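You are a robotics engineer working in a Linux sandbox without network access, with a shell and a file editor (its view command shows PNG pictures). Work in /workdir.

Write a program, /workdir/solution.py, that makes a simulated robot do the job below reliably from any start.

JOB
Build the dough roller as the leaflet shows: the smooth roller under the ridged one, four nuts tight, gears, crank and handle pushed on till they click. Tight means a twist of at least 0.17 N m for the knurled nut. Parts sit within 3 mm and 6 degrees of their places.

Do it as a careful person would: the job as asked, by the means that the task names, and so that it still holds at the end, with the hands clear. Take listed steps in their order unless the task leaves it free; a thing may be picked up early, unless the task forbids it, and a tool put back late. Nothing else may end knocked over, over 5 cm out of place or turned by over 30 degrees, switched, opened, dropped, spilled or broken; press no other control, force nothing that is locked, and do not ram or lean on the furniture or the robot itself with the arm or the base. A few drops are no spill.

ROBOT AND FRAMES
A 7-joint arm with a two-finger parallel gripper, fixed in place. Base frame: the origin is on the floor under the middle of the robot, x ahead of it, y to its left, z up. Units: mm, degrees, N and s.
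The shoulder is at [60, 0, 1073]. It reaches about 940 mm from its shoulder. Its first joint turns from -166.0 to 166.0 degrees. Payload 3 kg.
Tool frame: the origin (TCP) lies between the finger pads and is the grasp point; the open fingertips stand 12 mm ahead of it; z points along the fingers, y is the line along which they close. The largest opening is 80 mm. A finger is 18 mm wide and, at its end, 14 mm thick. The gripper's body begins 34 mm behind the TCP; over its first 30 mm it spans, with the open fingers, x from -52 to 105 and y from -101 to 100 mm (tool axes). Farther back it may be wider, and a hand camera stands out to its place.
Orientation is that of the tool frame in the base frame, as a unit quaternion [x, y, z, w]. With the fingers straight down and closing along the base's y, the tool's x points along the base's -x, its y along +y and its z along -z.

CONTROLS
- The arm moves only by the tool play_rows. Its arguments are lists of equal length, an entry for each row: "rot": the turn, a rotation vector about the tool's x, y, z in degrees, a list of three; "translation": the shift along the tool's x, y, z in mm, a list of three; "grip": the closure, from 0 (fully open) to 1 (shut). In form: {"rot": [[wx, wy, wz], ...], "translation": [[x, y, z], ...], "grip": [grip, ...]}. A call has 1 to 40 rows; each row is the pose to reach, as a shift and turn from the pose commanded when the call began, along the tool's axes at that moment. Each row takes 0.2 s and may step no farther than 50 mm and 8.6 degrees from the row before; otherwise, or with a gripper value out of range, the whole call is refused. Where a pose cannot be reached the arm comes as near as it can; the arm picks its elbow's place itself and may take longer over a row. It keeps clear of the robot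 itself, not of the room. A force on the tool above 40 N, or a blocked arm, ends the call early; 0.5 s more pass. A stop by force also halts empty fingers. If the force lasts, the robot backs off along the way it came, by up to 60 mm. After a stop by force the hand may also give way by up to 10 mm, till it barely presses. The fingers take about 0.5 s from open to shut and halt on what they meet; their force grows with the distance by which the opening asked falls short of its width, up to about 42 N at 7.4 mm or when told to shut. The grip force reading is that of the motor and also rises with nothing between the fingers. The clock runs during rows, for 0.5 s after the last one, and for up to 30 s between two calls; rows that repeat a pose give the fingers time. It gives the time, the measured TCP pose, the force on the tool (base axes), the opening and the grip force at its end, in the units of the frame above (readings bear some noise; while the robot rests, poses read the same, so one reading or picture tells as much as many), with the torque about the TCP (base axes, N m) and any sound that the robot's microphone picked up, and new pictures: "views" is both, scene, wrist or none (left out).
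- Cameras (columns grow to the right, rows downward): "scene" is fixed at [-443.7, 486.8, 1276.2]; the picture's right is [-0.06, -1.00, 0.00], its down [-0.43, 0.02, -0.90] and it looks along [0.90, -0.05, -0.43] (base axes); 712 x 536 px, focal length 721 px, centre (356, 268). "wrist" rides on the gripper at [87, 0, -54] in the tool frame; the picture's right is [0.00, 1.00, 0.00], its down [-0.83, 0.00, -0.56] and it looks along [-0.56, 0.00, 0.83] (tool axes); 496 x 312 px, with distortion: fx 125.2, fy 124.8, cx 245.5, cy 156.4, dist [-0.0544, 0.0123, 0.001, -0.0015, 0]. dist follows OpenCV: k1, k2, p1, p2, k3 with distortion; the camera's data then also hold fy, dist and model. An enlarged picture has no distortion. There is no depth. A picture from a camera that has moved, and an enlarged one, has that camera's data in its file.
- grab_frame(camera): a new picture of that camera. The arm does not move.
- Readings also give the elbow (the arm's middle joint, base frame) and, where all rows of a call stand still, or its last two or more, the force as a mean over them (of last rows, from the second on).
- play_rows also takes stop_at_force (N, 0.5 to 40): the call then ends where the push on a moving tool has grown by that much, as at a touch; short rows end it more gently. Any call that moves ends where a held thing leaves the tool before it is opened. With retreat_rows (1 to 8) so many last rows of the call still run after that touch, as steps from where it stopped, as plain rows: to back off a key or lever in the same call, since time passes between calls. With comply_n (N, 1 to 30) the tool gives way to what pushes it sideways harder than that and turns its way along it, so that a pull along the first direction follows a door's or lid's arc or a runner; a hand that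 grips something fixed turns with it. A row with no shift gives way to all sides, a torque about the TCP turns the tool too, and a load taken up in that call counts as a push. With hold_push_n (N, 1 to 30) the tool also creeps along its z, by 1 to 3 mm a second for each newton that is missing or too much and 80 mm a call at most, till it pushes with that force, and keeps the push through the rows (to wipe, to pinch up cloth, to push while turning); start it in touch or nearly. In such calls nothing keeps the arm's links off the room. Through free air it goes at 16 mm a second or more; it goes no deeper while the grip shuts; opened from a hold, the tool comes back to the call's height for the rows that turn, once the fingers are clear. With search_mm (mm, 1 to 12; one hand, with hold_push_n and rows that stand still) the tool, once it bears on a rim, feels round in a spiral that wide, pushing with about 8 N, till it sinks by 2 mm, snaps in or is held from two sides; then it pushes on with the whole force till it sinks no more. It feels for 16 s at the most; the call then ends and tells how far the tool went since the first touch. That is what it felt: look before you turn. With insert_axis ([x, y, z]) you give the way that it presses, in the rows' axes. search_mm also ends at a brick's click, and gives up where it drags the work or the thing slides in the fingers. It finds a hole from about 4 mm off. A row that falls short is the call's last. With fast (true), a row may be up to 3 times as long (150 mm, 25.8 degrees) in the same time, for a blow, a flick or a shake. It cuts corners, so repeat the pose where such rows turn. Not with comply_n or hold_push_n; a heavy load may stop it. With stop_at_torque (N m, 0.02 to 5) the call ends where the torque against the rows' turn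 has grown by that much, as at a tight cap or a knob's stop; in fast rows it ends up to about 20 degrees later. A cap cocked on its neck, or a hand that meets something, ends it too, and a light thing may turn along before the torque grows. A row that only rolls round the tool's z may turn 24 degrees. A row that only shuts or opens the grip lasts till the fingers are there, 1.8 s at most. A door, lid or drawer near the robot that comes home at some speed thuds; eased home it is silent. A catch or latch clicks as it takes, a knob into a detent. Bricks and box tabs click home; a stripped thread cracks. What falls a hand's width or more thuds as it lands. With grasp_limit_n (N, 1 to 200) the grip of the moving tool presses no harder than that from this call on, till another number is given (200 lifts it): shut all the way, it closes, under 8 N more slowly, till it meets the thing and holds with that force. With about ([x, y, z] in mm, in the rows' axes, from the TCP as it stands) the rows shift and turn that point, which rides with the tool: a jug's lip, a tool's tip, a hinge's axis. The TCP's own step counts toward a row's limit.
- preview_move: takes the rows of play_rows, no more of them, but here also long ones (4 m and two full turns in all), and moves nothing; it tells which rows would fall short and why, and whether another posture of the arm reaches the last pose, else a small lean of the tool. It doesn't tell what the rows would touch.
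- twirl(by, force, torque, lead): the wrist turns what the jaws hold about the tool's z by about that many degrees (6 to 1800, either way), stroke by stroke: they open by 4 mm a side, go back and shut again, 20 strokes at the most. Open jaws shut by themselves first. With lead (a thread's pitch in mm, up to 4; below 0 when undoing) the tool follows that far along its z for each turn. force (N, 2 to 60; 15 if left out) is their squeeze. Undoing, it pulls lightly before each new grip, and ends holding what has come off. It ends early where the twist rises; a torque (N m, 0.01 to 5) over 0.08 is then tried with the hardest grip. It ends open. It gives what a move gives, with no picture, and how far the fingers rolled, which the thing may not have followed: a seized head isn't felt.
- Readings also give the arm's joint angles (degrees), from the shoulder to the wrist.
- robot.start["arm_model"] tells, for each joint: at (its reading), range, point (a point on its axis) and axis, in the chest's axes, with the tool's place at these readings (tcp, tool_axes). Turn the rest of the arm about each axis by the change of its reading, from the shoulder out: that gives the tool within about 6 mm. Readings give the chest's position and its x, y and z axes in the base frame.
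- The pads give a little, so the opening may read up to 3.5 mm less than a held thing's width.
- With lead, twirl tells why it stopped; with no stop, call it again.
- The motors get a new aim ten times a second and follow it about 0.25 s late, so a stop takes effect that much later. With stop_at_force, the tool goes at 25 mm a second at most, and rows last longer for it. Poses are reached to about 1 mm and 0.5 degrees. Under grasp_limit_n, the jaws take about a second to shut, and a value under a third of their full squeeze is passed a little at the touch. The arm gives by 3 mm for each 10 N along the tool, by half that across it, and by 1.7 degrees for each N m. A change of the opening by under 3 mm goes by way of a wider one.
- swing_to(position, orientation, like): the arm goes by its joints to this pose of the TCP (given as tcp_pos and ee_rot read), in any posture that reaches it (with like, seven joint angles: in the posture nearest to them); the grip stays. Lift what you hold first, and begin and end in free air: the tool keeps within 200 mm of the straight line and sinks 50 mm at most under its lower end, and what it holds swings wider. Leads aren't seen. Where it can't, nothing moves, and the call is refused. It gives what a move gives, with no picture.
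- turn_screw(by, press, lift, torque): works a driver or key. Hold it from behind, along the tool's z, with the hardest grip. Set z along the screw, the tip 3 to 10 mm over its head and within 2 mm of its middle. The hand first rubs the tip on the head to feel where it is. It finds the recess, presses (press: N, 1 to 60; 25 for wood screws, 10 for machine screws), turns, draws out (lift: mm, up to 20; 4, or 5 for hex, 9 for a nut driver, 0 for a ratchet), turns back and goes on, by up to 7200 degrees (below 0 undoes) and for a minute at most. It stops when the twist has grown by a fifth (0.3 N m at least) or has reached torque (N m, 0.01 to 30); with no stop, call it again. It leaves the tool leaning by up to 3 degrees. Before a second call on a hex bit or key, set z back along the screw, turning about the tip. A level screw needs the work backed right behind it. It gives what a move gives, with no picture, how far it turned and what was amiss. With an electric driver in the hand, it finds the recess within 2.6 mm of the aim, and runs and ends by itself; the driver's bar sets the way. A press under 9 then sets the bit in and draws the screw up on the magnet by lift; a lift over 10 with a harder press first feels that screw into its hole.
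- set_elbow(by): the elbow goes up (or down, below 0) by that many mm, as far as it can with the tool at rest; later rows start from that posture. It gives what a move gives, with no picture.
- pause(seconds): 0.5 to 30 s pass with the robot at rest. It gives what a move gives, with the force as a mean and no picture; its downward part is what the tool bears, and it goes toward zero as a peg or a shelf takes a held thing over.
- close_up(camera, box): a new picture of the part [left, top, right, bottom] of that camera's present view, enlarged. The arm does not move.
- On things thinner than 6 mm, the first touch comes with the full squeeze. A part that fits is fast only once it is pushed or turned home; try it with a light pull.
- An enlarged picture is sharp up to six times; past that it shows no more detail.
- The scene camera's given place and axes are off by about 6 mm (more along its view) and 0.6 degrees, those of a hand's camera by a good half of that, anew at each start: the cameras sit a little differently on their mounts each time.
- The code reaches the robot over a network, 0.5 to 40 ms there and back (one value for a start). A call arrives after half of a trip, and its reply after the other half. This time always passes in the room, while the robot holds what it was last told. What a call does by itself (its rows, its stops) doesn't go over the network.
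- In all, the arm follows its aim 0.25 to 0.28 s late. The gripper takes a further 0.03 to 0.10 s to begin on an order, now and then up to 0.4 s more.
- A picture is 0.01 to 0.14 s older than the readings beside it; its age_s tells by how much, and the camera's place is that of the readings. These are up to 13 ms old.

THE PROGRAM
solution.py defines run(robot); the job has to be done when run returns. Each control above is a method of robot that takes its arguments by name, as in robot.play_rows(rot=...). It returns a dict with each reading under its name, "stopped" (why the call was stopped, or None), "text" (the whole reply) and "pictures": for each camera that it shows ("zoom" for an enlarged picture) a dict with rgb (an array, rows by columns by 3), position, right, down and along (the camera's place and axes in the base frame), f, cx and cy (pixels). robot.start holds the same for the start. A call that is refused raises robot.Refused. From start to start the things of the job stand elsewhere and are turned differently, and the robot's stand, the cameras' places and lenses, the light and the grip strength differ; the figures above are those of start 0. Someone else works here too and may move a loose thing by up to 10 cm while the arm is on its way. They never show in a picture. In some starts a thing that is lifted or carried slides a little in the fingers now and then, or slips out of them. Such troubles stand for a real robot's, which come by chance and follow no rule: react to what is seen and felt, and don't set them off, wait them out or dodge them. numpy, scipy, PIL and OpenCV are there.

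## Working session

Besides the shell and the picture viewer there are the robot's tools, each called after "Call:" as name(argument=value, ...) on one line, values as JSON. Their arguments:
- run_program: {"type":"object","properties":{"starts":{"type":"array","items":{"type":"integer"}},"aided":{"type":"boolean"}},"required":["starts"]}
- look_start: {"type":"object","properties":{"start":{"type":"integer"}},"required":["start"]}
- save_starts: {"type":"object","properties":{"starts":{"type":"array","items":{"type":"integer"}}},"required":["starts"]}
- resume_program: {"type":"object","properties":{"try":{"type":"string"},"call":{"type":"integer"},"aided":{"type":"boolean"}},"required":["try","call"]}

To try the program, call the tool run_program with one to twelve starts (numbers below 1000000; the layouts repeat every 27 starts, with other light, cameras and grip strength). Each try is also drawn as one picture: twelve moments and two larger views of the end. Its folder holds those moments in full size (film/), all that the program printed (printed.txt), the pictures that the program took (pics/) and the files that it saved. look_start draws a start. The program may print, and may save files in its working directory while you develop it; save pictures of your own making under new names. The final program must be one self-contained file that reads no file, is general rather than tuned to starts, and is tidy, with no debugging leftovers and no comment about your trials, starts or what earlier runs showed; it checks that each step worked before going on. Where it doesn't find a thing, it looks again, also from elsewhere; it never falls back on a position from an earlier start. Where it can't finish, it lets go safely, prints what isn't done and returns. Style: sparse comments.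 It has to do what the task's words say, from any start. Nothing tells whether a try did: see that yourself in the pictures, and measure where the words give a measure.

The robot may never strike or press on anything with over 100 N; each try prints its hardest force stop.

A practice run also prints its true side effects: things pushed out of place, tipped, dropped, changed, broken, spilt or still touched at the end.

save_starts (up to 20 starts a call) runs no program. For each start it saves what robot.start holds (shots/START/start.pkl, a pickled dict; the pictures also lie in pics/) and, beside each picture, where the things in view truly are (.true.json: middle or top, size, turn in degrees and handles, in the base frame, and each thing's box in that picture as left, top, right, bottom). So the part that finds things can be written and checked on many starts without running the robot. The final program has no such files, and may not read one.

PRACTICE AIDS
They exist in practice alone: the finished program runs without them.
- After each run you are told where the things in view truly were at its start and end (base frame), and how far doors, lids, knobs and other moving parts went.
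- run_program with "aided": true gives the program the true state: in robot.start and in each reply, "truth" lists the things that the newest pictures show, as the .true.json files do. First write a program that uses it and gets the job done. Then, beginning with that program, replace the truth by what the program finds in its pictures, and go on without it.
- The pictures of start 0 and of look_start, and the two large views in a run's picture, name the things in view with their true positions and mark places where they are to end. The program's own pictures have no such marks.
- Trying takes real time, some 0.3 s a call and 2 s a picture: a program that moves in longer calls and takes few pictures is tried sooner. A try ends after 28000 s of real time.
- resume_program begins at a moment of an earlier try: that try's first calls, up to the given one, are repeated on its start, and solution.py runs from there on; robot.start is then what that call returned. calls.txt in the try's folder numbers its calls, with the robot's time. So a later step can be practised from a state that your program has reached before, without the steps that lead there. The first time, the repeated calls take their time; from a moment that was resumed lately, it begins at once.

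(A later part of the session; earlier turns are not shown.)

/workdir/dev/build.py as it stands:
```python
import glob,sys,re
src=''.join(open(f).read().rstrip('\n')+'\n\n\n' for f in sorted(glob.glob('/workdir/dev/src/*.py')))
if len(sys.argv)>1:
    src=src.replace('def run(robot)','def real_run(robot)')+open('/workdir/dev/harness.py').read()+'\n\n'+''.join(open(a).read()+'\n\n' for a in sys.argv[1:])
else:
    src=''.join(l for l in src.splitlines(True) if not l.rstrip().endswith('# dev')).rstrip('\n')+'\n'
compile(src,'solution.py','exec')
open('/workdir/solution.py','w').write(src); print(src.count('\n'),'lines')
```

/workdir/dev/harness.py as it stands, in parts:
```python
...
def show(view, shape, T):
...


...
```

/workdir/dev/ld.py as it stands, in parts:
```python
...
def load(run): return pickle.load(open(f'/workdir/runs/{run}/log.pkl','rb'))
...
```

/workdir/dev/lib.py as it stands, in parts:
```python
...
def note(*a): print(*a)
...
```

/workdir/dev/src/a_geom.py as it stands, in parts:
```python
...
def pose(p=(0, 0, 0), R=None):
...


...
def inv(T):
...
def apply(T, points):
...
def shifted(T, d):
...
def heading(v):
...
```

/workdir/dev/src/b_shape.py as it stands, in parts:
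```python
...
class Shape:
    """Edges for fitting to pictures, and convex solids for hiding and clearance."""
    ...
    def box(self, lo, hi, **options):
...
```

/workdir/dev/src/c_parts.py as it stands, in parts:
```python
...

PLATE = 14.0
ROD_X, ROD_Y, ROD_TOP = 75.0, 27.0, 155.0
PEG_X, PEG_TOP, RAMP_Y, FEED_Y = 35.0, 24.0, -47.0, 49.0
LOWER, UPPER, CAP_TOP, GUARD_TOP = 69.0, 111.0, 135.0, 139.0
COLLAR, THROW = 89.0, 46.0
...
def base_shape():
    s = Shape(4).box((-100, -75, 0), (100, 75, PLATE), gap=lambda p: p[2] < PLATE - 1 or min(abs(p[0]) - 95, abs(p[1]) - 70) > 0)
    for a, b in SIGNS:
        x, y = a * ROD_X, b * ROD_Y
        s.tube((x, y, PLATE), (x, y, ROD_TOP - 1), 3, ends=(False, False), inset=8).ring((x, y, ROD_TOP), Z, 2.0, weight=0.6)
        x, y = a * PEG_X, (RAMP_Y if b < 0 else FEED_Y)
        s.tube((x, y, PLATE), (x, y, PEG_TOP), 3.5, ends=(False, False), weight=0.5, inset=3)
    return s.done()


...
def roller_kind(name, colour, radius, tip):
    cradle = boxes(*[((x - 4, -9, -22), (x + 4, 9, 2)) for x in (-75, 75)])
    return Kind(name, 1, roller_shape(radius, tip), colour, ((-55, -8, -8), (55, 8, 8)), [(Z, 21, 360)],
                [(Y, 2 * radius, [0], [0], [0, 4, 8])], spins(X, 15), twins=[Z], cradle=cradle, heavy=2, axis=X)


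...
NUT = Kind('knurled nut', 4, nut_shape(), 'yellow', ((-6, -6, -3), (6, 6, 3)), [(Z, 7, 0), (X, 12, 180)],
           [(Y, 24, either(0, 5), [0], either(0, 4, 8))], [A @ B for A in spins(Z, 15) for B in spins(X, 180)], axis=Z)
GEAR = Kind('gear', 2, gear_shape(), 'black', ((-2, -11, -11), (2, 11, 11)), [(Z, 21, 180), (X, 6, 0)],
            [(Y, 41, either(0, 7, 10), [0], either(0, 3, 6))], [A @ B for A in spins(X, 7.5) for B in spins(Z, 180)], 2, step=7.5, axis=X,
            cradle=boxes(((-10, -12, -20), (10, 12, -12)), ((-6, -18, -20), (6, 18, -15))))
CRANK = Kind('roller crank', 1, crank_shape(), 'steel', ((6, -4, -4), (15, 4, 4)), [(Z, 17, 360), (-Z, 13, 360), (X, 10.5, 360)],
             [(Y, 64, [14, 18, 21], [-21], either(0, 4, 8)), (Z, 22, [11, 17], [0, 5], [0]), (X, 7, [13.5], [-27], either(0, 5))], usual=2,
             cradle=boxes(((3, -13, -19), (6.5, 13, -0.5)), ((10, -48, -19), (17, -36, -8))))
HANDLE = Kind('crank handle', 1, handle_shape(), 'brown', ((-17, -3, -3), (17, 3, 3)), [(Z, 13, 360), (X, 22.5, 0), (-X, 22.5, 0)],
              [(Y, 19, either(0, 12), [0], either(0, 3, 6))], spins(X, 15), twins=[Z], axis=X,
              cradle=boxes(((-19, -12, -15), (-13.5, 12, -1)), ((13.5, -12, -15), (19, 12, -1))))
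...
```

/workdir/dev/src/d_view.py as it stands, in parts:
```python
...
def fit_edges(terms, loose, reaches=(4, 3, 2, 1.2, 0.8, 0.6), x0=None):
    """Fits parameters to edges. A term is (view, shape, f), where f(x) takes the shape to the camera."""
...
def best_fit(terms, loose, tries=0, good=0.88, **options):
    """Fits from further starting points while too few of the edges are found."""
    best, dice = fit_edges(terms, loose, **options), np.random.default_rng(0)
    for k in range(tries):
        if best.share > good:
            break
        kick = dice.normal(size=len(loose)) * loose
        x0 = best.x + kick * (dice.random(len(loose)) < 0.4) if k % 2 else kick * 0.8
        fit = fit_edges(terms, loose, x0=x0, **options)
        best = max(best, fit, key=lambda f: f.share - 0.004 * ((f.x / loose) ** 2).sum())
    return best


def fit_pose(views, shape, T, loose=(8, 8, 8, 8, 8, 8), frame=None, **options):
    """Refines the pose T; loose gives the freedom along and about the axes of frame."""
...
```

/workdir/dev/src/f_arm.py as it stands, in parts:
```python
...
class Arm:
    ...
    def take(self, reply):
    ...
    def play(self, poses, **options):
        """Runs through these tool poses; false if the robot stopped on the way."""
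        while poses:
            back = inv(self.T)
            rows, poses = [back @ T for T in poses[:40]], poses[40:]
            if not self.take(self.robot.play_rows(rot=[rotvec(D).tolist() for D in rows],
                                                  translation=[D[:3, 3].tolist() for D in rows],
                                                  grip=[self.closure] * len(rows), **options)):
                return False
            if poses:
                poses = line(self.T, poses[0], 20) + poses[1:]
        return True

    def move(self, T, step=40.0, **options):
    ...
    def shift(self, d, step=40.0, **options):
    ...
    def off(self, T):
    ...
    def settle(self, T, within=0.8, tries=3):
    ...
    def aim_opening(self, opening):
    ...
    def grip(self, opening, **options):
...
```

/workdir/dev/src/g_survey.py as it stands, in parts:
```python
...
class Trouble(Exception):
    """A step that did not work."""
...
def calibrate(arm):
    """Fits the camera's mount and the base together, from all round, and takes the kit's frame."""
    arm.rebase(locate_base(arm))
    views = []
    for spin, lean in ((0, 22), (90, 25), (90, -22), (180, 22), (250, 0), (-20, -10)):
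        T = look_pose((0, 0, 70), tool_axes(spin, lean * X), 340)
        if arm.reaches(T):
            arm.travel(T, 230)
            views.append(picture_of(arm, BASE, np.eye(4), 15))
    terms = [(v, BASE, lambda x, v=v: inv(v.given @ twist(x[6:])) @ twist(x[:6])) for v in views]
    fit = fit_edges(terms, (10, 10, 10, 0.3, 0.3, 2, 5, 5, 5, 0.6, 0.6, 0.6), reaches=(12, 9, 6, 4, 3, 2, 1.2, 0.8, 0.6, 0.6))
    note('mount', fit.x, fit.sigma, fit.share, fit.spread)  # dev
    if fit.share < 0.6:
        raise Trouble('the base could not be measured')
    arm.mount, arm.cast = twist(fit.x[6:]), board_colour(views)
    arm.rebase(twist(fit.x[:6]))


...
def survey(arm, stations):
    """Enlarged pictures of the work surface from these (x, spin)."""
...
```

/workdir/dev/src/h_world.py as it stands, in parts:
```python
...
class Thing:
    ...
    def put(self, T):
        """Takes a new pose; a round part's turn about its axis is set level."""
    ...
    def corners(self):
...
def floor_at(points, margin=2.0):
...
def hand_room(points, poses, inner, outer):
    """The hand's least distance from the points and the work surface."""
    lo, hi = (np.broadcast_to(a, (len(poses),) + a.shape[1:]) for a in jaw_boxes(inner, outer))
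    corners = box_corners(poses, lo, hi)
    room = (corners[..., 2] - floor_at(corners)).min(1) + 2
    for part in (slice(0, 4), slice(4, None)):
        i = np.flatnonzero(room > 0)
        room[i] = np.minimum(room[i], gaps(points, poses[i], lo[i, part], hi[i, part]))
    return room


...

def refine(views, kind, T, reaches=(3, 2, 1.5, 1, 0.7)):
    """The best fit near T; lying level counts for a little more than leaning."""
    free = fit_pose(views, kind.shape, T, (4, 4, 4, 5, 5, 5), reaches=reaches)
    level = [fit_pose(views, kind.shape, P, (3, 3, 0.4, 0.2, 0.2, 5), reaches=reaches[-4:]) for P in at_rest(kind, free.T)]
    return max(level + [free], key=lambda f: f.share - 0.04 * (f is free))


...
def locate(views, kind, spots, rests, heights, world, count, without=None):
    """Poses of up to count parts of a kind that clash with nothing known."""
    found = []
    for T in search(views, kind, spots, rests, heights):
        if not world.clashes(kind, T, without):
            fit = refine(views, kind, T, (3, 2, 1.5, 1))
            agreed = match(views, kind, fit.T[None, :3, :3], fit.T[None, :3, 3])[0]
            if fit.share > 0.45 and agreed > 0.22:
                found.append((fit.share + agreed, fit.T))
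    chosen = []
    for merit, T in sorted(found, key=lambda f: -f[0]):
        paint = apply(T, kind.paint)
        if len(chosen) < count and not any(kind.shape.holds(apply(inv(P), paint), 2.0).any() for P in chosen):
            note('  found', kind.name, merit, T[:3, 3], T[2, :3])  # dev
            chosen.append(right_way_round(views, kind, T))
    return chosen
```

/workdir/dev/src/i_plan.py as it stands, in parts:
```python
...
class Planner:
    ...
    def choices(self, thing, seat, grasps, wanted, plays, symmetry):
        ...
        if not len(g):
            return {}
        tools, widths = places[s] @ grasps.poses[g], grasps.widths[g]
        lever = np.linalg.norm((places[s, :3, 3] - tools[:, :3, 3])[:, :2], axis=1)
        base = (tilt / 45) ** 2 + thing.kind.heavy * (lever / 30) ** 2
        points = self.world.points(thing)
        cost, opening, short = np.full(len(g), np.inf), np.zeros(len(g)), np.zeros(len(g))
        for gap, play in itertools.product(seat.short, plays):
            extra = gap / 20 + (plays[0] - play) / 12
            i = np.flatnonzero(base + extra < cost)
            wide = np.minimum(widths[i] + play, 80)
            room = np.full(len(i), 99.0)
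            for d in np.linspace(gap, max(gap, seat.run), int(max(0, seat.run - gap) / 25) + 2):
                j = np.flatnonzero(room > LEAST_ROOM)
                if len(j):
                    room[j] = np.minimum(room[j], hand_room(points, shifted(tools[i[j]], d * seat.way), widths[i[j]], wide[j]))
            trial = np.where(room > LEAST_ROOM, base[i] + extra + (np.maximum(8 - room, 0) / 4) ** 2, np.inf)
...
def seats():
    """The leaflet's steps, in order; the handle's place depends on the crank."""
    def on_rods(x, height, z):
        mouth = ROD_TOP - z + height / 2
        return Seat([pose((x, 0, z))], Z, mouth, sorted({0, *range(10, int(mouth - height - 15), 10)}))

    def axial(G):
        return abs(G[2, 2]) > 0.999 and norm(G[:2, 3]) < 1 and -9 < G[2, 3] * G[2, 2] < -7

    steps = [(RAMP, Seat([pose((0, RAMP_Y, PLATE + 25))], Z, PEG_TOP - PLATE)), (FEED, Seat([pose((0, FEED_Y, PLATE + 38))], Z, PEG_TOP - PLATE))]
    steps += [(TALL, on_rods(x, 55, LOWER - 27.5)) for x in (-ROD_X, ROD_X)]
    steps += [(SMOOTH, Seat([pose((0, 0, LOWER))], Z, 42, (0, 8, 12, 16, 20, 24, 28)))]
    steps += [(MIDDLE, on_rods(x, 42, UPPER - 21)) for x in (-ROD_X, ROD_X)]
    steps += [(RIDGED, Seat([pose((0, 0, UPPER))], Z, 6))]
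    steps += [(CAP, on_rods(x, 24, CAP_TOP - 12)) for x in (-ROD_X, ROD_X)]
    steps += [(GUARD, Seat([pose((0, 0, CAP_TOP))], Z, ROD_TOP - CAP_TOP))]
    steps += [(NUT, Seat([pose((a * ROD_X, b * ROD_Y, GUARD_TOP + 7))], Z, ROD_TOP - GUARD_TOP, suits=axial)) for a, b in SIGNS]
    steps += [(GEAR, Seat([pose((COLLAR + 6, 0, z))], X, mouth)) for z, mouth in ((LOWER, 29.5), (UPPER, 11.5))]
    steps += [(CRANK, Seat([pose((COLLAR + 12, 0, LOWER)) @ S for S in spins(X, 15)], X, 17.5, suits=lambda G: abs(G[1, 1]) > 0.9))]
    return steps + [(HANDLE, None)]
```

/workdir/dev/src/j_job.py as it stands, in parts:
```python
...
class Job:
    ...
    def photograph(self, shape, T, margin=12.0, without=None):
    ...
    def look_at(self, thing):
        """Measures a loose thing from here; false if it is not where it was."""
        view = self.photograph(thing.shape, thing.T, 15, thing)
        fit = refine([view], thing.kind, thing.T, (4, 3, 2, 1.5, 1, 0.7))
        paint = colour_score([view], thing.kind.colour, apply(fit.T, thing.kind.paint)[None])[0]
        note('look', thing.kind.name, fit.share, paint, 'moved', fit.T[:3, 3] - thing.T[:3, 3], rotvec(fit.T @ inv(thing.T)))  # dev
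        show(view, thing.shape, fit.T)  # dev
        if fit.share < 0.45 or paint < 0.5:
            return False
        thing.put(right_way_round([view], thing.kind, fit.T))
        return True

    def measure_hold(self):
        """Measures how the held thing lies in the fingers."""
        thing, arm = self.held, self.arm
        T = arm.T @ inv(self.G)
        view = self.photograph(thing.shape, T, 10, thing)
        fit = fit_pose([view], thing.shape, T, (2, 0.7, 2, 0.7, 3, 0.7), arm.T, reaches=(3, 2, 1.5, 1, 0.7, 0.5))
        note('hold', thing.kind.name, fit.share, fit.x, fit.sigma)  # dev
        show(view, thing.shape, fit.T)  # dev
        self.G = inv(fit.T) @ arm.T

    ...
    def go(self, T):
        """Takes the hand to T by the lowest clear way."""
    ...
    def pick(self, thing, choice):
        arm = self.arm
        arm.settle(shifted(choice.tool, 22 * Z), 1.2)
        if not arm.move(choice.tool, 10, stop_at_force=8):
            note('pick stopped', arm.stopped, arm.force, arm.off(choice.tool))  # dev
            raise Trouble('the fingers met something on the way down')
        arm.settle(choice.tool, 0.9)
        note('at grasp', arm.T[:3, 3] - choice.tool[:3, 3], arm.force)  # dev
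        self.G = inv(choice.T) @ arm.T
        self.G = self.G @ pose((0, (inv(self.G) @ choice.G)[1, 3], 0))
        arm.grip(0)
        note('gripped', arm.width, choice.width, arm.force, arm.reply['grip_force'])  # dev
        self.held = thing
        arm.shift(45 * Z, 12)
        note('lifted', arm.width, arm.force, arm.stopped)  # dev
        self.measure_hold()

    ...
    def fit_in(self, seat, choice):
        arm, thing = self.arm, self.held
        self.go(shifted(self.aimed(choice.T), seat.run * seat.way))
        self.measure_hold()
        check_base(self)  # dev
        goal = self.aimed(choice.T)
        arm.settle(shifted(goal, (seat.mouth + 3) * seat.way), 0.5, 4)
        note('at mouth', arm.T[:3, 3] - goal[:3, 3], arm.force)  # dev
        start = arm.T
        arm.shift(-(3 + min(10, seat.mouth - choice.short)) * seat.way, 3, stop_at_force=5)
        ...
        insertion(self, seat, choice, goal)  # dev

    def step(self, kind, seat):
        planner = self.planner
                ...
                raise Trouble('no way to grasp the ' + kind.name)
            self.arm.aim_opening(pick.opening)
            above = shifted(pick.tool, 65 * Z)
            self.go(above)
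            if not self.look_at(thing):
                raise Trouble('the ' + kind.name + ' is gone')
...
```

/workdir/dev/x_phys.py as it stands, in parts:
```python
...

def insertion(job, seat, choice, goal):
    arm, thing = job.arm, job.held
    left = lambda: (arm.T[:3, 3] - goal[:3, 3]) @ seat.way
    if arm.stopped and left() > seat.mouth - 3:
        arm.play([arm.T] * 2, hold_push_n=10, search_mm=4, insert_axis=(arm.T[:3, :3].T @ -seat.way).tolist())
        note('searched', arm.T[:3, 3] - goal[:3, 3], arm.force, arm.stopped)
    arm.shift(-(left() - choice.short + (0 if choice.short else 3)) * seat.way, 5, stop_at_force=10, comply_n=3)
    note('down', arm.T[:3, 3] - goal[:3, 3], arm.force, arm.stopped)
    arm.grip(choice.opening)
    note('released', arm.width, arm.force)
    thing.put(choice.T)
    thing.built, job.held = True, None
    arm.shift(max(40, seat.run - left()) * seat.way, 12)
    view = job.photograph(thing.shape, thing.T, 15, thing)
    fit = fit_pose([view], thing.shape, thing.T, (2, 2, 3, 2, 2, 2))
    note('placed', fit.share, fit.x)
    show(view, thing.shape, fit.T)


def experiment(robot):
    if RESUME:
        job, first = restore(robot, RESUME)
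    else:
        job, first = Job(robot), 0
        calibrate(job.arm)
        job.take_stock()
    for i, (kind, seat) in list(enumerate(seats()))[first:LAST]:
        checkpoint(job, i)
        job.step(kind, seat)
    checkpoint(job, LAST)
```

```bash
cd /workdir/dev; python - <<'E'
def sub(f,a,b):
    s=open(f).read(); assert s.count(a)==1,(f,a,s.count(a)); open(f,'w').write(s.replace(a,b))
sub('src/f_arm.py','''        """Runs through these tool poses; false if the robot stopped on the way."""
        while poses:
            back = inv(self.T)
            rows, poses = [back @ T for T in poses[:40]], poses[40:]
''','''        """Runs through these tool poses and comes to rest; false if the robot stopped on the way."""
        while poses:
            back = inv(self.T)
            rows, poses = [back @ T for T in poses[:37]], poses[37:]
            rows += rows[-1:] * 3
''')
sub('src/g_survey.py','''    fit = fit_edges(terms, (10, 10, 10, 0.3, 0.3, 2, 5, 5, 5, 0.6, 0.6, 0.6), reaches=(12, 9, 6, 4, 3, 2, 1.2, 0.8, 0.6, 0.6))''',
'''    fit = best_fit(terms, (7, 7, 7, 0.3, 0.3, 1.5, 4, 4, 6, 0.5, 0.5, 0.5), 20, 0.92, reaches=(12, 9, 6, 4, 3, 2, 1.2, 0.8, 0.6, 0.6))''')
sub('src/d_view.py','''    best, dice = fit_edges(terms, loose, **options), np.random.default_rng(0)
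''','''    loose, dice = np.asarray(loose, float), np.random.default_rng(0)
    best = fit_edges(terms, loose, **options)
''')
sub('src/h_world.py','''def refine(views, kind, T, reaches=(3, 2, 1.5, 1, 0.7)):''','''def refine(views, kind, T, reaches=(3, 2, 1.5, 1, 0.7), tries=0):''')
sub('src/h_world.py','''(4, 4, 4, 5, 5, 5), reaches=reaches)''','''(5, 5, 4, 4, 4, 5), reaches=reaches, tries=tries)''')
sub('src/j_job.py','''(4, 3, 2, 1.5, 1, 0.7))''','''(4, 3, 2, 1.5, 1, 0.7), 30)''')
sub('src/j_job.py','''(2, 0.7, 2, 0.7, 3, 0.7), arm.T, reaches=(3, 2, 1.5, 1, 0.7, 0.5))''','''(2, 0.7, 2, 0.7, 3, 0.7), arm.T, reaches=(3, 2, 1.5, 1, 0.7, 0.5), tries=20, good=0.8)''')
sub('src/j_job.py','''        self.arm.aim_opening(pick.opening)
        self.pick(''','''        self.arm.aim_opening(pick.opening)
        if max(self.arm.off(shifted(pick.tool, 65 * Z))) > 12:
            self.go(shifted(pick.tool, 65 * Z))
        self.pick(''')
E
cat > x_conf.py <<'E'
RESUME = None
LAST = 11
E
python build.py x_phys.py x_conf.py
```

```text
1721 lines
```

Call:
run_program(starts=[7])

```text
start 7: the program ran to its end; ended at 326 s after 181 calls; force stops 0; side effects: none; picture: runs/011_start7/film.png
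truly, at the start (base frame, mm): feed block middle [264.0, 733.0, 790.0], turned 158.0 degrees; outlet ramp middle [404.0, 599.0, 777.0], turned -166.0 degrees; tall block middle [182.0, 623.0, 779.0], turned -71.0 degrees; tall block middle [113.0, 512.0, 779.0], turned 110.0 degrees; middle block middle [23.0, 559.0, 761.0], turned -125.0 degrees; middle block middle [449.0, 514.0, 773.0], turned -6.0 degrees; cap block middle [240.0, 366.0, 764.0], turned 75.0 degrees; cap block middle [376.0, 450.0, 764.0], turned -28.0 degrees; smooth roller middle [388.0, 252.0, 774.0], turned -135.0 degrees; ridged roller middle [555.0, 85.0, 774.0], turned -135.0 degrees; guard plate middle [281.0, 549.0, 772.0], turned -45.0 degrees; gear middle [658.0, 126.0, 772.0], turned -135.0 degrees; gear middle [711.0, 179.0, 772.0], turned -135.0 degrees; roller crank middle [748.0, 101.0, 771.0], turned -135.0 degrees; crank handle middle [698.0, 34.0, 767.0], turned -135.0 degrees; knurled nut middle [647.0, 313.0, 759.0], turned 120.0 degrees
truly, at the end (base frame, mm): feed block middle [538.0, 396.0, 806.0], turned 135.0 degrees; outlet ramp middle [470.0, 328.0, 793.0], turned -45.0 degrees; tall block middle [451.0, 415.0, 795.0], turned -44.0 degrees; tall block middle [557.0, 310.0, 795.0], turned -45.0 degrees; middle block middle [23.0, 559.0, 761.0], turned -125.0 degrees; middle block middle [451.0, 413.0, 914.0], turned -45.0 degrees; cap block middle [240.0, 366.0, 764.0], turned 75.0 degrees; cap block middle [376.0, 450.0, 764.0], turned -28.0 degrees; smooth roller middle [387.0, 252.0, 774.0], turned -135.0 degrees; ridged roller middle [555.0, 85.0, 774.0], turned -135.0 degrees; guard plate middle [281.0, 549.0, 772.0], turned -45.0 degrees; gear middle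 [658.0, 126.0, 772.0], turned -135.0 degrees; gear middle [711.0, 179.0, 772.0], turned -135.0 degrees; roller crank middle [748.0, 101.0, 771.0], turned -135.0 degrees; crank handle middle [698.0, 34.0, 767.0], turned -135.0 degrees; knurled nut middle [647.0, 313.0, 759.0], turned 120.0 degrees
Traceback (most recent call last):
  File "solution.py", line 1634, in run
    experiment(Recorder(robot))
    ~~~~~~~~~~^^^^^^^^^^^^^^^^^
  File "solution.py", line 1714, in experiment
    job.step(kind, seat)
    ~~~~~~~~^^^^^^^^^^^^
  File "solution.py", line 1561, in step
    raise Trouble('no way to grasp the ' + kind.name)
<run_path>.Trouble: no way to grasp the middle block
```

```bash
cd /workdir/dev; cat > L <<'E'
#!/bin/bash
# usage: L run [from-pattern]
cat /workdir/runs/$1*/log.txt | sed -E 's/  +/ /g; s/\[ /[/g; s/ \]/]/g; s/stopped in row [0-9]+: the force on the tool changed.*/TOUCH/; s/stopped in row [0-9]+: the force on the tool passed.*/FORCE40/' | cut -c1-${W:-190}
E
chmod +x L; ./L 011 | grep -v -E "found|twin|\] go "
```

```text
[4 4] base 0.65 0.97 0.32 [497.17 356.27 757.05]
[14 29] mount [0.54 8.29 -7.32 0.06 -0.27 0.01 1.7 2.4 10.52 -0.09 -0.17 -0.12] [0.1 0.1 0.27 0.06 0.06 0.17 0.56 0.36 0.35 0.06 0.1 0.16] 0.97 0.37
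[30 43] CHECKPOINT 0
[33 75] look outlet ramp 0.88 0.91 moved [0.09 0.49 -0.24] [0.05 -0.06 0.27]
[33 75] plan outlet ramp 44.00 [15. 0. -3.] c0.1 tilt0 lean(-0.0 +0.0) spin60 z22 op59 sh0 | c0.4 tilt0 lean(+0.0 +0.0) spin-180 z36 op50 sh0 |
[39 84] at grasp [0.34 0.43 -0.27] [0.35 -0.07 -0.4]
[40 86] gripped 43.80 44.00 [0. 0.85 1.] 44.00
[41 87] lifted 43.80 [-0.43 0.42 -0.7] None
[42 87] hold outlet ramp 0.83 [0.75 0.3 -2.03 -0.1 0.09 0.32] [0.24 0.2 0.32 0.46 0.38 0.32]
[47 98] hold outlet ramp 0.88 [-0.48 0.35 0.34 0.05 -0.06 0.18] [0.26 0.19 0.33 0.47 0.36 0.31]
[48 98] base now 0.97 115 [-0.41 0.38 0.99 0.01 -0.01 -0.07] [0.15 0.33 0.33 0.05 0.05 0.13]
[52 104] at mouth [-0.24 -0.36 13.18] [-1.13 -0.29 -2.2]
[53 105] entering [-0.39 -0.92 11.68] [-0.56 -1.56 0.1] TOUCH
[54 108] searched [-0.11 -1.08 3.48] [0.14 -1.41 0.8] stopped in row 5: it sank and bears again, or is held from two sides; the commanded pose is now the measured one
[55 109] down [-0.18 -1.01 3.48] [-0.64 -0.49 0.8] TOUCH
[56 111] released 49.90 [0.14 -0.42 -0.3]
[58 113] placed 0.95 [-0.27 -1.08 2.96 -0.41 0.19 0.18]
[58 113] CHECKPOINT 1
[63 124] look feed block 0.92 0.91 moved [2.1 -0.61 -0.18] [-0.03 -0.01 0.64]
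[63 124] plan feed block 44.00 [-15. 0. 28.] c0.2 tilt0 lean(-0.0 +0.0) spin23 z66 op59 sh0 | c0.4 tilt0 lean(+0.0 +0.0) spin-0 z80 op50 sh0 |
[66 129] at grasp [-0.11 -0.34 0.49] [-0.92 0.92 0.5]
[67 131] gripped 43.90 44.00 [0.07 1.34 0.5] 44.10
[68 133] lifted 43.90 [-0.36 -0.22 -2.] None
[69 133] hold feed block 0.93 [-0.04 -0.37 -0.37 -0.21 -0.41 -0.05] [0.21 0.14 0.17 0.28 0.19 0.17]
[73 141] hold feed block 0.86 [0.3 -0.29 -0.45 -0.07 -0.03 0.08] [0.2 0.16 0.15 0.28 0.15 0.21]
[74 141] base now 0.88 131 [-0.27 -0.18 0.04 -0.01 0.01 -0.] [0.18 0.42 0.92 0.05 0.05 0.15]
[78 147] at mouth [-0.31 0.7 13.34] [-0.29 0.28 -2.6]
[79 148] entering [-0.1 0.63 11.14] [-0.57 1.13 -2.] TOUCH
[80 151] searched [1.09 -0.44 2.44] [0.63 -0.07 -1.8] stopped in row 5: it sank and bears again, or is held from two sides; the commanded pose is now the measured one
[81 152] down [1.16 -0.51 2.34] [0.56 0.28 -1.8] TOUCH
[82 154] released 49.90 [-0.71 0.14 0.2]
[84 156] placed 0.99 [0.96 -0.49 1.32 -0.01 0.34 0.12]
[84 156] CHECKPOINT 2
[89 170] look tall block 0.91 0.88 moved [0.28 0.11 -0.34] [-0.08 -0.09 0.49]
[89 170] plan tall block 74.00 [9. 0. 19.5] c0.5 tilt30 lean(+0.5 -0.2) spin154 z47 op80 sh0 | c1.3 tilt30 lean(+0.5 -0.0) spin180 z61 op80 sh0 |
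[92 176] at grasp [-0.26 -0.17 -0.25] [0.07 0.78 -0.3]
[93 177] gripped 73.70 74.00 [0.07 0.64 -0.3] 43.80
[94 179] lifted 73.70 [0.56 0.85 -1.9] None
[95 179] hold tall block 0.86 [0.09 0.18 -0.7 0.13 -0.08 0.02] [0.16 0.11 0.15 0.2 0.17 0.22]
[99 186] hold tall block 0.82 [-0.31 0.18 0.17 -0.13 -0.05 -0.01] [0.18 0.12 0.17 0.21 0.21 0.23]
[100 186] base now 0.86 234 [0.16 0.05 0.45 -0. -0.01 0.01] [0.35 0.19 0.68 0.05 0.05 0.12]
[103 191] at mouth [0.33 0.09 143.89] [-0.21 -0.07 -2.1]
[104 193] entering [0.24 -0.42 131.19] [-2.19 0.49 -1.1] None
[105 194] down [0.09 -0.15 126.79] [-0.92 0.64 -0.2] TOUCH
[106 195] released 80.30 [0.07 1.06 -0.4]
[108 197] placed 0.86 [-0.14 0.38 0.01 -0.35 0.01 0.25]
[108 197] CHECKPOINT 3
[110 205] look tall block 0.89 0.81 moved [0.25 0.76 -0.26] [-0.05 -0.11 0.6]
[110 205] plan tall block 74.00 [9. 0. 19.5] c0.5 tilt30 lean(+0.5 -0.2) spin155 z47 op80 sh0 | c1.3 tilt30 lean(-0.5 +0.0) spin-0 z61 op80 sh0 |
[114 212] at grasp [-0.13 -0.27 0.37] [0.42 -0.42 0.]
[115 213] gripped 73.80 74.00 [-0.99 -0.28 0.3] 44.50
[116 215] lifted 73.80 [-0.07 0.35 -0.9] None
[117 215] hold tall block 0.85 [-0.28 0.38 -0.3 0.12 -0.12 -0.11] [0.16 0.11 0.16 0.21 0.17 0.23]
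[123 227] hold tall block 0.83 [0.3 -0.99 -0.03 -0.1 -0.25 0.1] [0.18 0.11 0.18 0.21 0.2 0.22]
[124 227] base now 0.80 162 [0.05 -0.18 0.19 0. 0. -0.01] [0.38 0.19 0.75 0.05 0.05 0.11]
[128 233] at mouth [0.54 0.89 143.93] [-0.07 0.21 -1.2]
[129 235] entering [0.59 -0.19 132.13] [0.07 0.35 -2.2] None
[130 241] down [-0.34 0.42 1.63] [0. -0.28 0.4] TOUCH
[131 243] released 79.80 [-0.49 -0.5 -0.2]
[133 246] placed 0.88 [-0.63 0.5 0.3 -0.29 -0.01 0.28]
[133 246] CHECKPOINT 4
[136 251] look smooth roller 0.69 0.91 moved [0.88 0.42 -0.23] [-0. 0.05 -0.01]
[136 251] plan smooth roller 40.00 [0. 0. 8.] c0.1 tilt15 lean(-0.3 -0.0) spin0 z30 op55 sh0 | c2.9 tilt21 lean(-0.3 +0.2) spin2 z77 op46 sh28 |
[139 259] at grasp [-0.08 -0.57 -0.25] [0.78 -0.21 -0.5]
[140 261] gripped 39.30 40.00 [0.85 -0.42 1.9] 44.40
[141 263] lifted 0.10 [-0.07 -0.07 -0.7] stopped in row 7: the held thing left the tool; the commanded pose is now the measured one
[142 263] hold smooth roller 0.35 [0.01 0.13 0.91 -0.03 -1.36 0.1] [0.49 0.45 1.5 0.69 1.89 0.55]
[146 271] hold smooth roller 0.44 [0.65 -0.61 -1.4 0.07 1.06 -0.25] [0.38 0.45 1.4 0.69 1.51 0.5]
[147 271] base now 0.94 76 [-0.01 -0.17 0.19 0. 0. 0.05] [0.19 0.38 0.78 0.05 0.05 0.16]
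[151 278] at mouth [-0. 0.21 44.18] [-0.42 -0.42 -0.1]
[152 280] entering [-0.09 0.27 31.68] [-0.07 0.35 -0.2] None
[153 282] down [-0.16 0.19 28.28] [0.07 -0.07 0.3] None
[154 283] released 45.90 [0.64 -0.5 -0.4]
[156 285] placed 0.51 [-1.4 -2.02 2.12 0. 0.66 -2.06]
[156 285] CHECKPOINT 5
[160 297] look middle block 0.99 0.91 moved [-0.81 0.29 -0.53] [-0.05 0.03 -0.2]
[160 297] plan middle block 16.00 [0. 16. -20.] c0.1 tilt0 lean(+0.0 -0.0) spin130 z41 op31 sh0 | c1.6 tilt0 lean(+0.0 +0.0) spin90 z110 op22 sh20 |
[165 306] at grasp [-0.27 -0.7 0.3] [-0.21 0.07 -1.]
[166 307] gripped 15.70 16.00 [0.56 0.85 -0.3] 44.40
[167 309] lifted 15.70 [-0.5 0.49 -0.9] None
[168 309] hold middle block 0.86 [-0.28 0.5 -0.7 0.64 -0.17 0.19] [0.31 0.19 0.23 0.35 0.34 0.3]
[172 315] hold middle block 0.94 [0.54 -0.29 -0.42 0.1 0.04 -0.14] [0.3 0.19 0.25 0.35 0.35 0.3]
[173 315] base now 0.98 139 [-0.03 0.31 0.24 -0. -0.01 0.07] [0.21 0.28 0.38 0.05 0.05 0.17]
[176 319] at mouth [0.02 0.07 88.89] [-0.14 -0.99 -0.1]
[177 321] entering [-0.07 -0.44 77.19] [0.63 2.33 -1.7] None
[178 323] down [-0.35 -0.02 72.69] [0.42 -0.99 -0.3] TOUCH
[179 324] released 22.10 [-0.21 -0.21 -0.4]
[181 326] placed 0.38 [-1.06 -0.64 -0.46 0.13 -0.37 -0.51]
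[181 326] CHECKPOINT 6
[181 326] Traceback (most recent call last):
 File "solution.py", line 1634, in run
 experiment(Recorder(robot))
 ~~~~~~~~~~^^^^^^^^^^^^^^^^^
 File "solution.py", line 1714, in experiment
 job.step(kind, seat)
 ~~~~~~~~^^^^^^^^^^^^
 File "solution.py", line 1561, in step
 raise Trouble('no way to grasp the ' + kind.name)
<run_path>.Trouble: no way to grasp the middle block
```

```bash
cd /workdir/dev; cat > /tmp/t.py <<'E'
import sys; sys.path.insert(0,'/workdir/dev')
from lib import *
import re
for run in sorted(os.listdir('/workdir/runs')):
    if os.path.exists(f'/workdir/runs/{run}/survey.pkl'):
        d=pickle.load(open(f'/workdir/runs/{run}/survey.pkl','rb')); F=d.get('kit',d.get('frame'))
        m=re.findall(r'mount \[([^\]]*)\]',open(f'/workdir/runs/{run}/log.txt').read())[0]
        print(run,F[:3,3],'up',np.degrees(F[:2,2]),'yaw %.2f'%heading(F[:3,0]),np.array(m.split(),float)[6:])
E
python /tmp/t.py; ./L 011 | grep -E "found"; sed -n 1,40p t_cal2.py
```

```text
007_start0 [609.51 397.3  750.36] up [ 0.03 -0.03] yaw -45.02 [ 0.79 -1.49 -8.02  0.3  -0.15  0.03]
007_start1 [610.18 398.84 749.75] up [-0.17 -0.16] yaw -44.89 [-2.82  0.67 -1.35  0.22 -0.17 -0.14]
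007_start5 [ 662.2  -150.02  750.89] up [-0.03 -0.01] yaw -90.19 [ 0.29  1.05 -3.4   0.14 -0.22 -0.1 ]
007_start8 [ 611.89 -150.04  749.87] up [-0.06  0.08] yaw -89.90 [ 2.9  -0.28  0.85  0.2   0.17  0.11]
008_start14 [432.43 434.15 749.19] up [-0.06 -0.2 ] yaw -44.74 [-0.08  3.12 -3.9  -0.16 -0.28  0.07]
008_start19 [503.95 433.67 750.46] up [-0.15 -0.13] yaw -44.97 [-1.83  0.   -2.11  0.3   0.1  -0.07]
008_start2 [504.19 291.44 750.36] up [-0.18  0.07] yaw -45.09 [-0.85 -1.51 -5.49  0.14  0.12 -0.16]
008_start3 [467.41 396.84 750.88] up [-0.01  0.09] yaw -44.93 [ 1.85 -2.74  5.52 -0.31  0.26  0.02]
008_start6 [609.7  326.94 750.81] up [-0.15 -0.1 ] yaw -45.03 [-2.09 -2.48 -3.12  0.61 -0.1  -0.06]
008_start9 [539.07 326.26 750.36] up [-0.1  -0.01] yaw -45.14 [-4.63 -1.13 -1.71  0.1   0.15 -0.05]
009_start4 [537.59 397.37 750.12] up [ 0.08 -0.08] yaw -44.95 [-1.55  0.95  0.42  0.26 -0.17 -0.03]
009_start7 [503.79 360.3  752.2 ] up [-0.35 -0.21] yaw -44.19 [ 0.34 -0.17  7.11 -0.74  0.08 -0.85]
011_start7 [503.4  361.76 749.74] up [-0.1 -0. ] yaw -45.04 [ 1.7   2.4  10.52 -0.09 -0.17 -0.12]
[30 43] found feed block 1.41 [-432.01 93.94 37.88] [-0. 0. 1.]
[30 43] found ridged roller 1.54 [225.09 -159.91 22.28] [0. 0.04 1.]
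[30 43] found smooth roller 1.08 [-20.19 -160.03 22.38] [0. -0.02 1.]
[30 43] found guard plate 1.63 [-290.26 -25.33 7.5] [-0. 0. 1.]
[30 43] found tall block 1.59 [-412.7 -43.11 27.72] [0. -0. 1.]
[30 43] found tall block 1.56 [-382.82 -170.84 27.75] [0. 0. 1.]
[30 43] found middle block 1.51 [-145.89 69.06 21.48] [0. 0. 1.]
[30 43] found middle block 1.23 [236.91 -165.35 -5.71] [0.98 -0.07 0.2]
[30 43] found cap block 1.58 [-151.91 -28.28 12.57] [0. -0. 1.]
[30 43] found cap block 1.53 [-189.11 -183.66 12.71] [0. 0. 1.]
[30 43] found gear 1.36 [276.28 -57.92 21.31] [0. -0.06 1.]
[30 43] found gear 1.31 [276.17 17.01 21.14] [0. 0.11 0.99]
[30 43] found knurled nut 1.47 [213.66 44.04 8.22] [-0.04 0.04 1.]
[30 43] found knurled nut 1.40 [136.17 67.07 6.92] [0. -0. 1.]
[30 43] found knurled nut 1.39 [420.72 95.99 7.04] [-0. -0. 1.]
[30 43] found knurled nut 1.36 [160.23 -2. 7.06] [0. 0. 1.]
[30 43] found crank handle 1.47 [368.57 -94.29 14.91] [0. -0.06 1.]
[30 43] found outlet ramp 1.42 [-238. 97.32 25.47] [0. -0. 1.]
[30 43] found roller crank 1.34 [335.44 10.1 19.1] [0. 0. 1.]
from lib import *
L=dict(load('004_start2'))
K=pose([494,273,752],turn(Z,-45))@pose([-4,22,0])
V=[View(pic(L['base%d'%i])) for i in range(7)]
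def dummy(s): 
    s.box((0,0,-900),(1,1,-899),edges=False); return s.done()
rod=Shape(4).tube((0,0,-138),(0,0,-14),3,ends=(False,False)).done()
tip=Shape(1).tube((0,0,-1),(0,0,0),2.0,ends=(False,False),weight=0).ring((0,0,0),Z,2.0).done()
peg=Shape(1.2).tube((0,0,13),(0,0,19),3.5,ends=(False,False),inset=0).done()
ex=dummy(Shape(3).edge((-88,0,0),(88,0,0),Z)); ey=dummy(Shape(3).edge((0,-65,0),(0,65,0),Z))
names='tx ty tz rx ry rz u v z yaw hx hy0 hy1 ru rv top pu pv0 pv1 pu1'.split()
g0=np.array([0,0,0,0,0,0,0,0,0,0,98,75,75,72,28,153,35,47,47,35.])
def parts(x):
    g=dict(zip(names,g0+x)); Kk=K@pose((g['u'],g['v'],g['z']),turn(Z,g['yaw'])); o=[]
    for a in(-1,1):
        o.append((ey,Kk@pose((a*g['hx'],0,12)))); o.append((ex,Kk@pose((0,a*g['hy%d'%(a>0)],12))))
        for b in(-1,1):
            o.append((rod,Kk@pose((a*g['ru'],b*g['rv'],153)))); o.append((tip,Kk@pose((a*g['ru'],b*g['rv'],g['top']))))
            o.append((peg,Kk@pose((a*g['pu' if b<0 else 'pu1'],b*g['pv%d'%(b>0)],0))))
    return o
cache={}
def P(x):
    k=x.tobytes()
    if k not in cache: cache[k]=parts(x)
    return cache[k]
terms=[(v,s,lambda x,v=v,i=i: inv(v.given@twist(x))@P(x)[i][1]) for v in V for i,(s,_) in enumerate(parts(0*g0))]
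r=fit_edges(terms,[4,4,4,.6,.6,.6]+[5]*14,reaches=(6,5,4,3,2,1.5,1,1,.8))
print(r.share,r.spread,r.count)
for n,a,s in zip(names,g0+r.x,r.sigma): print(n,round(a,2),round(s,2),end='; ')
for v in V: v.correct(twist(r.x))
sheet([draw(V[i],parts(r.x),1.5) for i in (0,2,3,5)],2,1)
# per-view camera residual
np.save('mount2.npy',r.x[:6])
for i,v in enumerate(V):
    q=fit_edges([(v,s,lambda x,T=T: inv(shifted(v.T,x))@T) for s,T in parts(r.x)],[3,3,3],reaches=(1.5,1,.8))
    w=L['base%dw'%i]; M=Rotation.from_quat(w['ee_rot']).as_matrix()
    print('\n',q.x,q.spread,q.share, 'tcp-based minus given', np.array(w['tcp_pos'])+M@[86.3,0.2,-52.2]-v.given[:3,3],end='')
```

```bash
cd /workdir/dev; cat > ed.py <<'E'
def sub(f,a,b):
    f='/workdir/dev/'+f; s=open(f).read(); assert s.count(a)==1,(f,a,s.count(a)); open(f,'w').write(s.replace(a,b))
def cut(f,a,b,new):
    f='/workdir/dev/'+f; s=open(f).read(); i=s.index(a); j=s.index(b,i) if b else len(s); open(f,'w').write(s[:i]+new+s[j:])
E
python - <<'E'
from ed import *
sub('src/c_parts.py','PLATE = 14.0','PLATE = 16.0')
sub('src/c_parts.py','69.0, 111.0, 135.0, 139.0','71.0, 113.0, 137.0, 141.0')
sub('src/c_parts.py','''    s = Shape(4).box((-100, -75, 0), (100, 75, PLATE), gap=lambda p: p[2] < PLATE - 1 or''','''    s = Shape(4).box((-100, -75, 0), (100, 75, PLATE - 2), gap=lambda p: p[2] < PLATE - 3 or''')
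sub('src/c_parts.py','[(Y, 2 * radius, [0], [0], [0, 4, 8])]','[(Y, 2 * radius, [0], [0], [0])]')
sub('src/h_world.py','room = (corners[..., 2] - floor_at(corners)).min(1) + 2','room = (corners[..., 2] - floor_at(corners)).min(1) + 0.5')
sub('src/h_world.py','''            if fit.share > 0.45 and agreed > 0.22:''','''            skin = apply(fit.T, kind.shape.skin)
            if fit.share > 0.45 and agreed > 0.22 and (skin[:, 2] - floor_at(skin, -8)).min() > -4:''')
sub('src/i_plan.py','extra = gap / 20 + (plays[0] - play) / 12','extra = gap / 8 + (plays[0] - play) / 12')
sub('src/i_plan.py','(0, 8, 12, 16, 20, 24, 28)','(16, 20, 22, 24, 26, 28, 32)')
cut('src/j_job.py','        arm.settle(shifted(goal, (seat.mouth + 3)','    def step','''        arm.settle(shifted(goal, (seat.mouth + 3) * seat.way), 0.7, 3)
        note('at mouth', arm.T[:3, 3] - goal[:3, 3], arm.force)  # dev
        insertion(self, seat, choice, goal)  # dev

''')
sub('src/j_job.py','''        self.held = thing
        arm.shift(45 * Z, 12)
''','''        self.held = thing
        if not arm.shift(45 * Z, 12):
            raise Trouble('lost on lifting')
''')
cut('x_phys.py','def insertion','def experiment','''def insertion(job, seat, choice, goal):
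    arm, thing = job.arm, job.held
    left = lambda: (arm.T[:3, 3] - goal[:3, 3]) @ seat.way
    for attempt in range(4):
        options = dict(comply_n=3) if attempt else {}
        reach = left() - choice.short + (0 if choice.short else 3)
        if attempt == 0:
            reach = min(reach, 24)
        free = arm.shift(-reach * seat.way, 4, stop_at_force=6, **options)
        note('down', arm.T[:3, 3] - goal[:3, 3], arm.force, arm.stopped)
        if left() < choice.short + 2.5 or (thing.kind is NUT and not free):
            break
        if not free:
            arm.play([arm.T], hold_push_n=10, search_mm=3, insert_axis=(arm.T[:3, :3].T @ -seat.way).tolist())
            note('searched', arm.T[:3, 3] - goal[:3, 3], arm.force, arm.text[arm.text.index('chest axes'):][60:])
            if left() < choice.short + 2.5:
                break
    if thing.kind in EXTRA:
        EXTRA[thing.kind](job, seat, choice, goal, left)
    arm.grip(choice.opening)
    note('released', arm.width, arm.force, arm.text[arm.text.index('chest axes'):][60:])
    thing.put(choice.T)
    thing.built, job.held = True, None
    if seat.way[2]:
        arm.shift(max(40, seat.run - left()) * seat.way, 12)
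    else:
        arm.move(arm.T @ pose((0, 0, -35)), 12)
    view = job.photograph(thing.shape, thing.T, 15, thing)
    fit = fit_pose([view], thing.shape, thing.T, (2, 2, 3, 2, 2, 2), tries=20)
    note('placed', fit.share, fit.x)
    show(view, thing.shape, fit.T)


def tail(arm):
    return arm.text[arm.text.index('chest axes'):][64:].replace('\\n', ' ')


def screw(job, seat, choice, goal, left):
    arm = job.arm
    arm.play([arm.T], hold_push_n=5, search_mm=2)
    note('searched', arm.T[:3, 3] - goal[:3, 3], arm.force, tail(arm))
    for _ in range(6):
        arm.take(arm.robot.twirl(by=1800, lead=1.0, torque=0.25))
        note('twirl', arm.T[:3, 3] - goal[:3, 3], arm.force, arm.width, arm.q[6], tail(arm))
        if left() < 1.5:
            break


def click(job, seat, choice, goal, left):
    arm = job.arm
    for force in (12, 20, 30):
        arm.shift(-(left() + 12) * seat.way, 2, stop_at_force=force)
        note('push', force, arm.T[:3, 3] - goal[:3, 3], arm.force, arm.width, tail(arm))
        if 'click' in arm.text:
            break


EXTRA = {NUT: screw, GEAR: click, CRANK: click, HANDLE: click}


''')
E
cat > x_conf.py <<'E'
RESUME = None
LAST = 12
E
python build.py x_phys.py x_conf.py
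```

```text
1761 lines
```

Call:
run_program(starts=[7])

```text
start 7: the program ran to its end; ended at 307 s after 135 calls; force stops 0; side effects: none; picture: runs/012_start7/film.png
truly, at the start (base frame, mm): feed block middle [264.0, 733.0, 790.0], turned 158.0 degrees; outlet ramp middle [404.0, 599.0, 777.0], turned -166.0 degrees; tall block middle [182.0, 623.0, 779.0], turned -71.0 degrees; tall block middle [113.0, 512.0, 779.0], turned 110.0 degrees; middle block middle [23.0, 559.0, 761.0], turned -125.0 degrees; middle block middle [449.0, 514.0, 773.0], turned -6.0 degrees; cap block middle [240.0, 366.0, 764.0], turned 75.0 degrees; cap block middle [376.0, 450.0, 764.0], turned -28.0 degrees; smooth roller middle [388.0, 252.0, 774.0], turned -135.0 degrees; ridged roller middle [555.0, 85.0, 774.0], turned -135.0 degrees; guard plate middle [281.0, 549.0, 772.0], turned -45.0 degrees; gear middle [658.0, 126.0, 772.0], turned -135.0 degrees; gear middle [711.0, 179.0, 772.0], turned -135.0 degrees; roller crank middle [748.0, 101.0, 771.0], turned -135.0 degrees; crank handle middle [698.0, 34.0, 767.0], turned -135.0 degrees; knurled nut middle [647.0, 313.0, 759.0], turned 120.0 degrees
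truly, at the end (base frame, mm): feed block middle [537.0, 396.0, 806.0], turned 134.0 degrees; outlet ramp middle [470.0, 328.0, 793.0], turned -45.0 degrees; tall block middle [450.0, 415.0, 795.0], turned -44.0 degrees; tall block middle [556.0, 309.0, 795.0], turned -45.0 degrees; middle block middle [23.0, 559.0, 761.0], turned -125.0 degrees; middle block middle [449.0, 514.0, 773.0], turned -6.0 degrees; cap block middle [240.0, 366.0, 764.0], turned 75.0 degrees; cap block middle [376.0, 450.0, 764.0], turned -28.0 degrees; smooth roller middle [388.0, 252.0, 774.0], turned -135.0 degrees; ridged roller middle [555.0, 85.0, 774.0], turned -135.0 degrees; guard plate middle [281.0, 549.0, 772.0], turned -45.0 degrees; gear middle [658.0, 126.0, 772.0], turned -135.0 degrees; gear middle [711.0, 179.0, 772.0], turned -135.0 degrees; roller crank middle [748.0, 101.0, 771.0], turned -135.0 degrees; crank handle middle [698.0, 34.0, 767.0], turned -135.0 degrees; knurled nut middle [647.0, 313.0, 759.0], turned 120.0 degrees
Traceback (most recent call last):
  File "solution.py", line 1633, in run
    experiment(Recorder(robot))
    ~~~~~~~~~~^^^^^^^^^^^^^^^^^
  File "solution.py", line 1754, in experiment
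    job.step(kind, seat)
    ~~~~~~~~^^^^^^^^^^^^
  File "solution.py", line 1560, in step
    raise Trouble('no way to grasp the ' + kind.name)
<run_path>.Trouble: no way to grasp the smooth roller
```

```bash
cd /workdir/dev; W=330 ./L 012 | grep -v -E "found|twin|\] go |hold|base now|at grasp|look|at mouth"
```

```text
[4 4] base 0.63 0.96 0.34 [497.14 356.27 757.1]
[14 28] mount [0.52 8.34 -7.4 0.04 -0.25 0.02 1.66 2.38 10.54 -0.1 -0.17 -0.11] [0.11 0.1 0.28 0.06 0.06 0.17 0.57 0.36 0.36 0.06 0.1 0.16] 0.96 0.37
[30 42] CHECKPOINT 0
[32 75] plan outlet ramp 44.00 [15. 0. -3.] c0.1 tilt0 lean(-0.0 +0.0) spin60 z22 op59 sh0 | c0.4 tilt0 lean(+0.0 +0.0) spin-180 z38 op50 sh0 |
[39 86] gripped 44.00 44.00 [-0.21 -1.91 1.8] 43.80
[40 88] lifted 44.00 [0.42 -0.29 -1.8] None
[50 103] down [0.05 -0.41 10.75] [0.28 -0.71 -0.4] TOUCH
[51 106] searched [-0.24 -1.13 1.85] [-0.92 -1.2 1.3] 0]]
stopped in row 4: it sank and bears again, or is held from two sides; the commanded pose is now the measured one
[52 107] released 49.50 [0.85 -0.57 -0.3] 0]]
[54 109] placed 0.95 [-0.62 -0.81 0.95 -0.36 0.24 0.07]
[54 109] CHECKPOINT 1
[58 120] plan feed block 44.00 [-15. 0. 28.] c0.2 tilt0 lean(-0.0 -0.0) spin23 z66 op59 sh0 | c0.4 tilt0 lean(+0.0 +0.0) spin-0 z82 op50 sh0 |
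[62 127] gripped 44.30 44.00 [-0.99 0.42 -0.5] 44.10
[63 129] lifted 44.30 [0.49 -0.36 -2.3] None
[74 144] down [0.6 -0.29 8.44] [-0.43 -0. -1.5] TOUCH
[75 162] searched [0.45 -1.15 -0.06] [0.08 0.08 6.5] 1, -0.0001, 1.0]]
[76 164] released 49.70 [-0.42 -0.28 -0.1] 0]]
[78 166] placed 0.97 [1.05 -1.11 -0.54 0.06 0.3 -0.82]
[78 166] CHECKPOINT 2
[83 181] plan tall block 74.00 [9. 0. 19.5] c0.5 tilt30 lean(+0.5 -0.2) spin154 z47 op80 sh0 | c1.1 tilt30 lean(+0.5 -0.0) spin180 z63 op80 sh0 |
[89 191] gripped 73.60 74.00 [-0.28 0.85 -0.3] 43.60
[90 193] lifted 73.60 [-0.78 0.07 -1.] None
[99 204] down [1.06 0.28 137.76] [-0.99 0.42 -0.2] TOUCH
[100 208] searched [-0.79 1.25 124.86] [0.35 0.92 0.4] 0]]
stopped in row 4: it sank and bears again, or is held from two sides; the commanded pose is now the measured one
[101 209] down [-0.72 0.76 123.56] [-0.28 0.71 -1.] TOUCH
[102 222] searched [-0.8 0.79 44.66] [-0.78 -0.07 -1.5] 0]]
[103 224] down [-0.62 0.68 20.86] [-0.21 -0.5 -2.3] TOUCH
[104 242] searched [-0.99 -0.69 0.17] [1.28 1.14 6.] 001, 1.0]]
[105 244] released 80.00 [-0.35 -0.78 -0.7] 0]]
[107 248] placed 0.85 [-0.11 0.06 0.68 0.24 -0.3 1.24]
[107 248] CHECKPOINT 3
[109 256] plan tall block 74.00 [9. 0. 19.5] c0.5 tilt30 lean(+0.5 -0.2) spin155 z47 op80 sh0 | c1.1 tilt30 lean(-0.5 +0.0) spin-0 z63 op80 sh0 |
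[117 268] gripped 73.80 74.00 [-1.06 0.21 0.3] 44.20
[118 270] lifted 73.80 [0.78 0.21 -2.3] None
[128 287] down [0.01 -0.51 118.11] [0.56 0.42 -2.4] None
[129 294] down [0.1 -0.19 -0.59] [0. 0. 0.6] TOUCH
[130 295] released 80.10 [-0.71 -0.43 -0.2] 0]]
[132 298] placed 0.93 [-0.53 -0.19 -1.14 -0.04 -0.09 -0.27]
[132 298] CHECKPOINT 4
[135 307] Traceback (most recent call last):
 File "solution.py", line 1633, in run
 experiment(Recorder(robot))
 ~~~~~~~~~~^^^^^^^^^^^^^^^^^
 File "solution.py", line 1754, in experiment
 job.step(kind, seat)
 ~~~~~~~~^^^^^^^^^^^^
 File "solution.py", line 1560, in step
 raise Trouble('no way to grasp the ' + kind.name)
<run_path>.Trouble: no way to grasp the smooth roller
```

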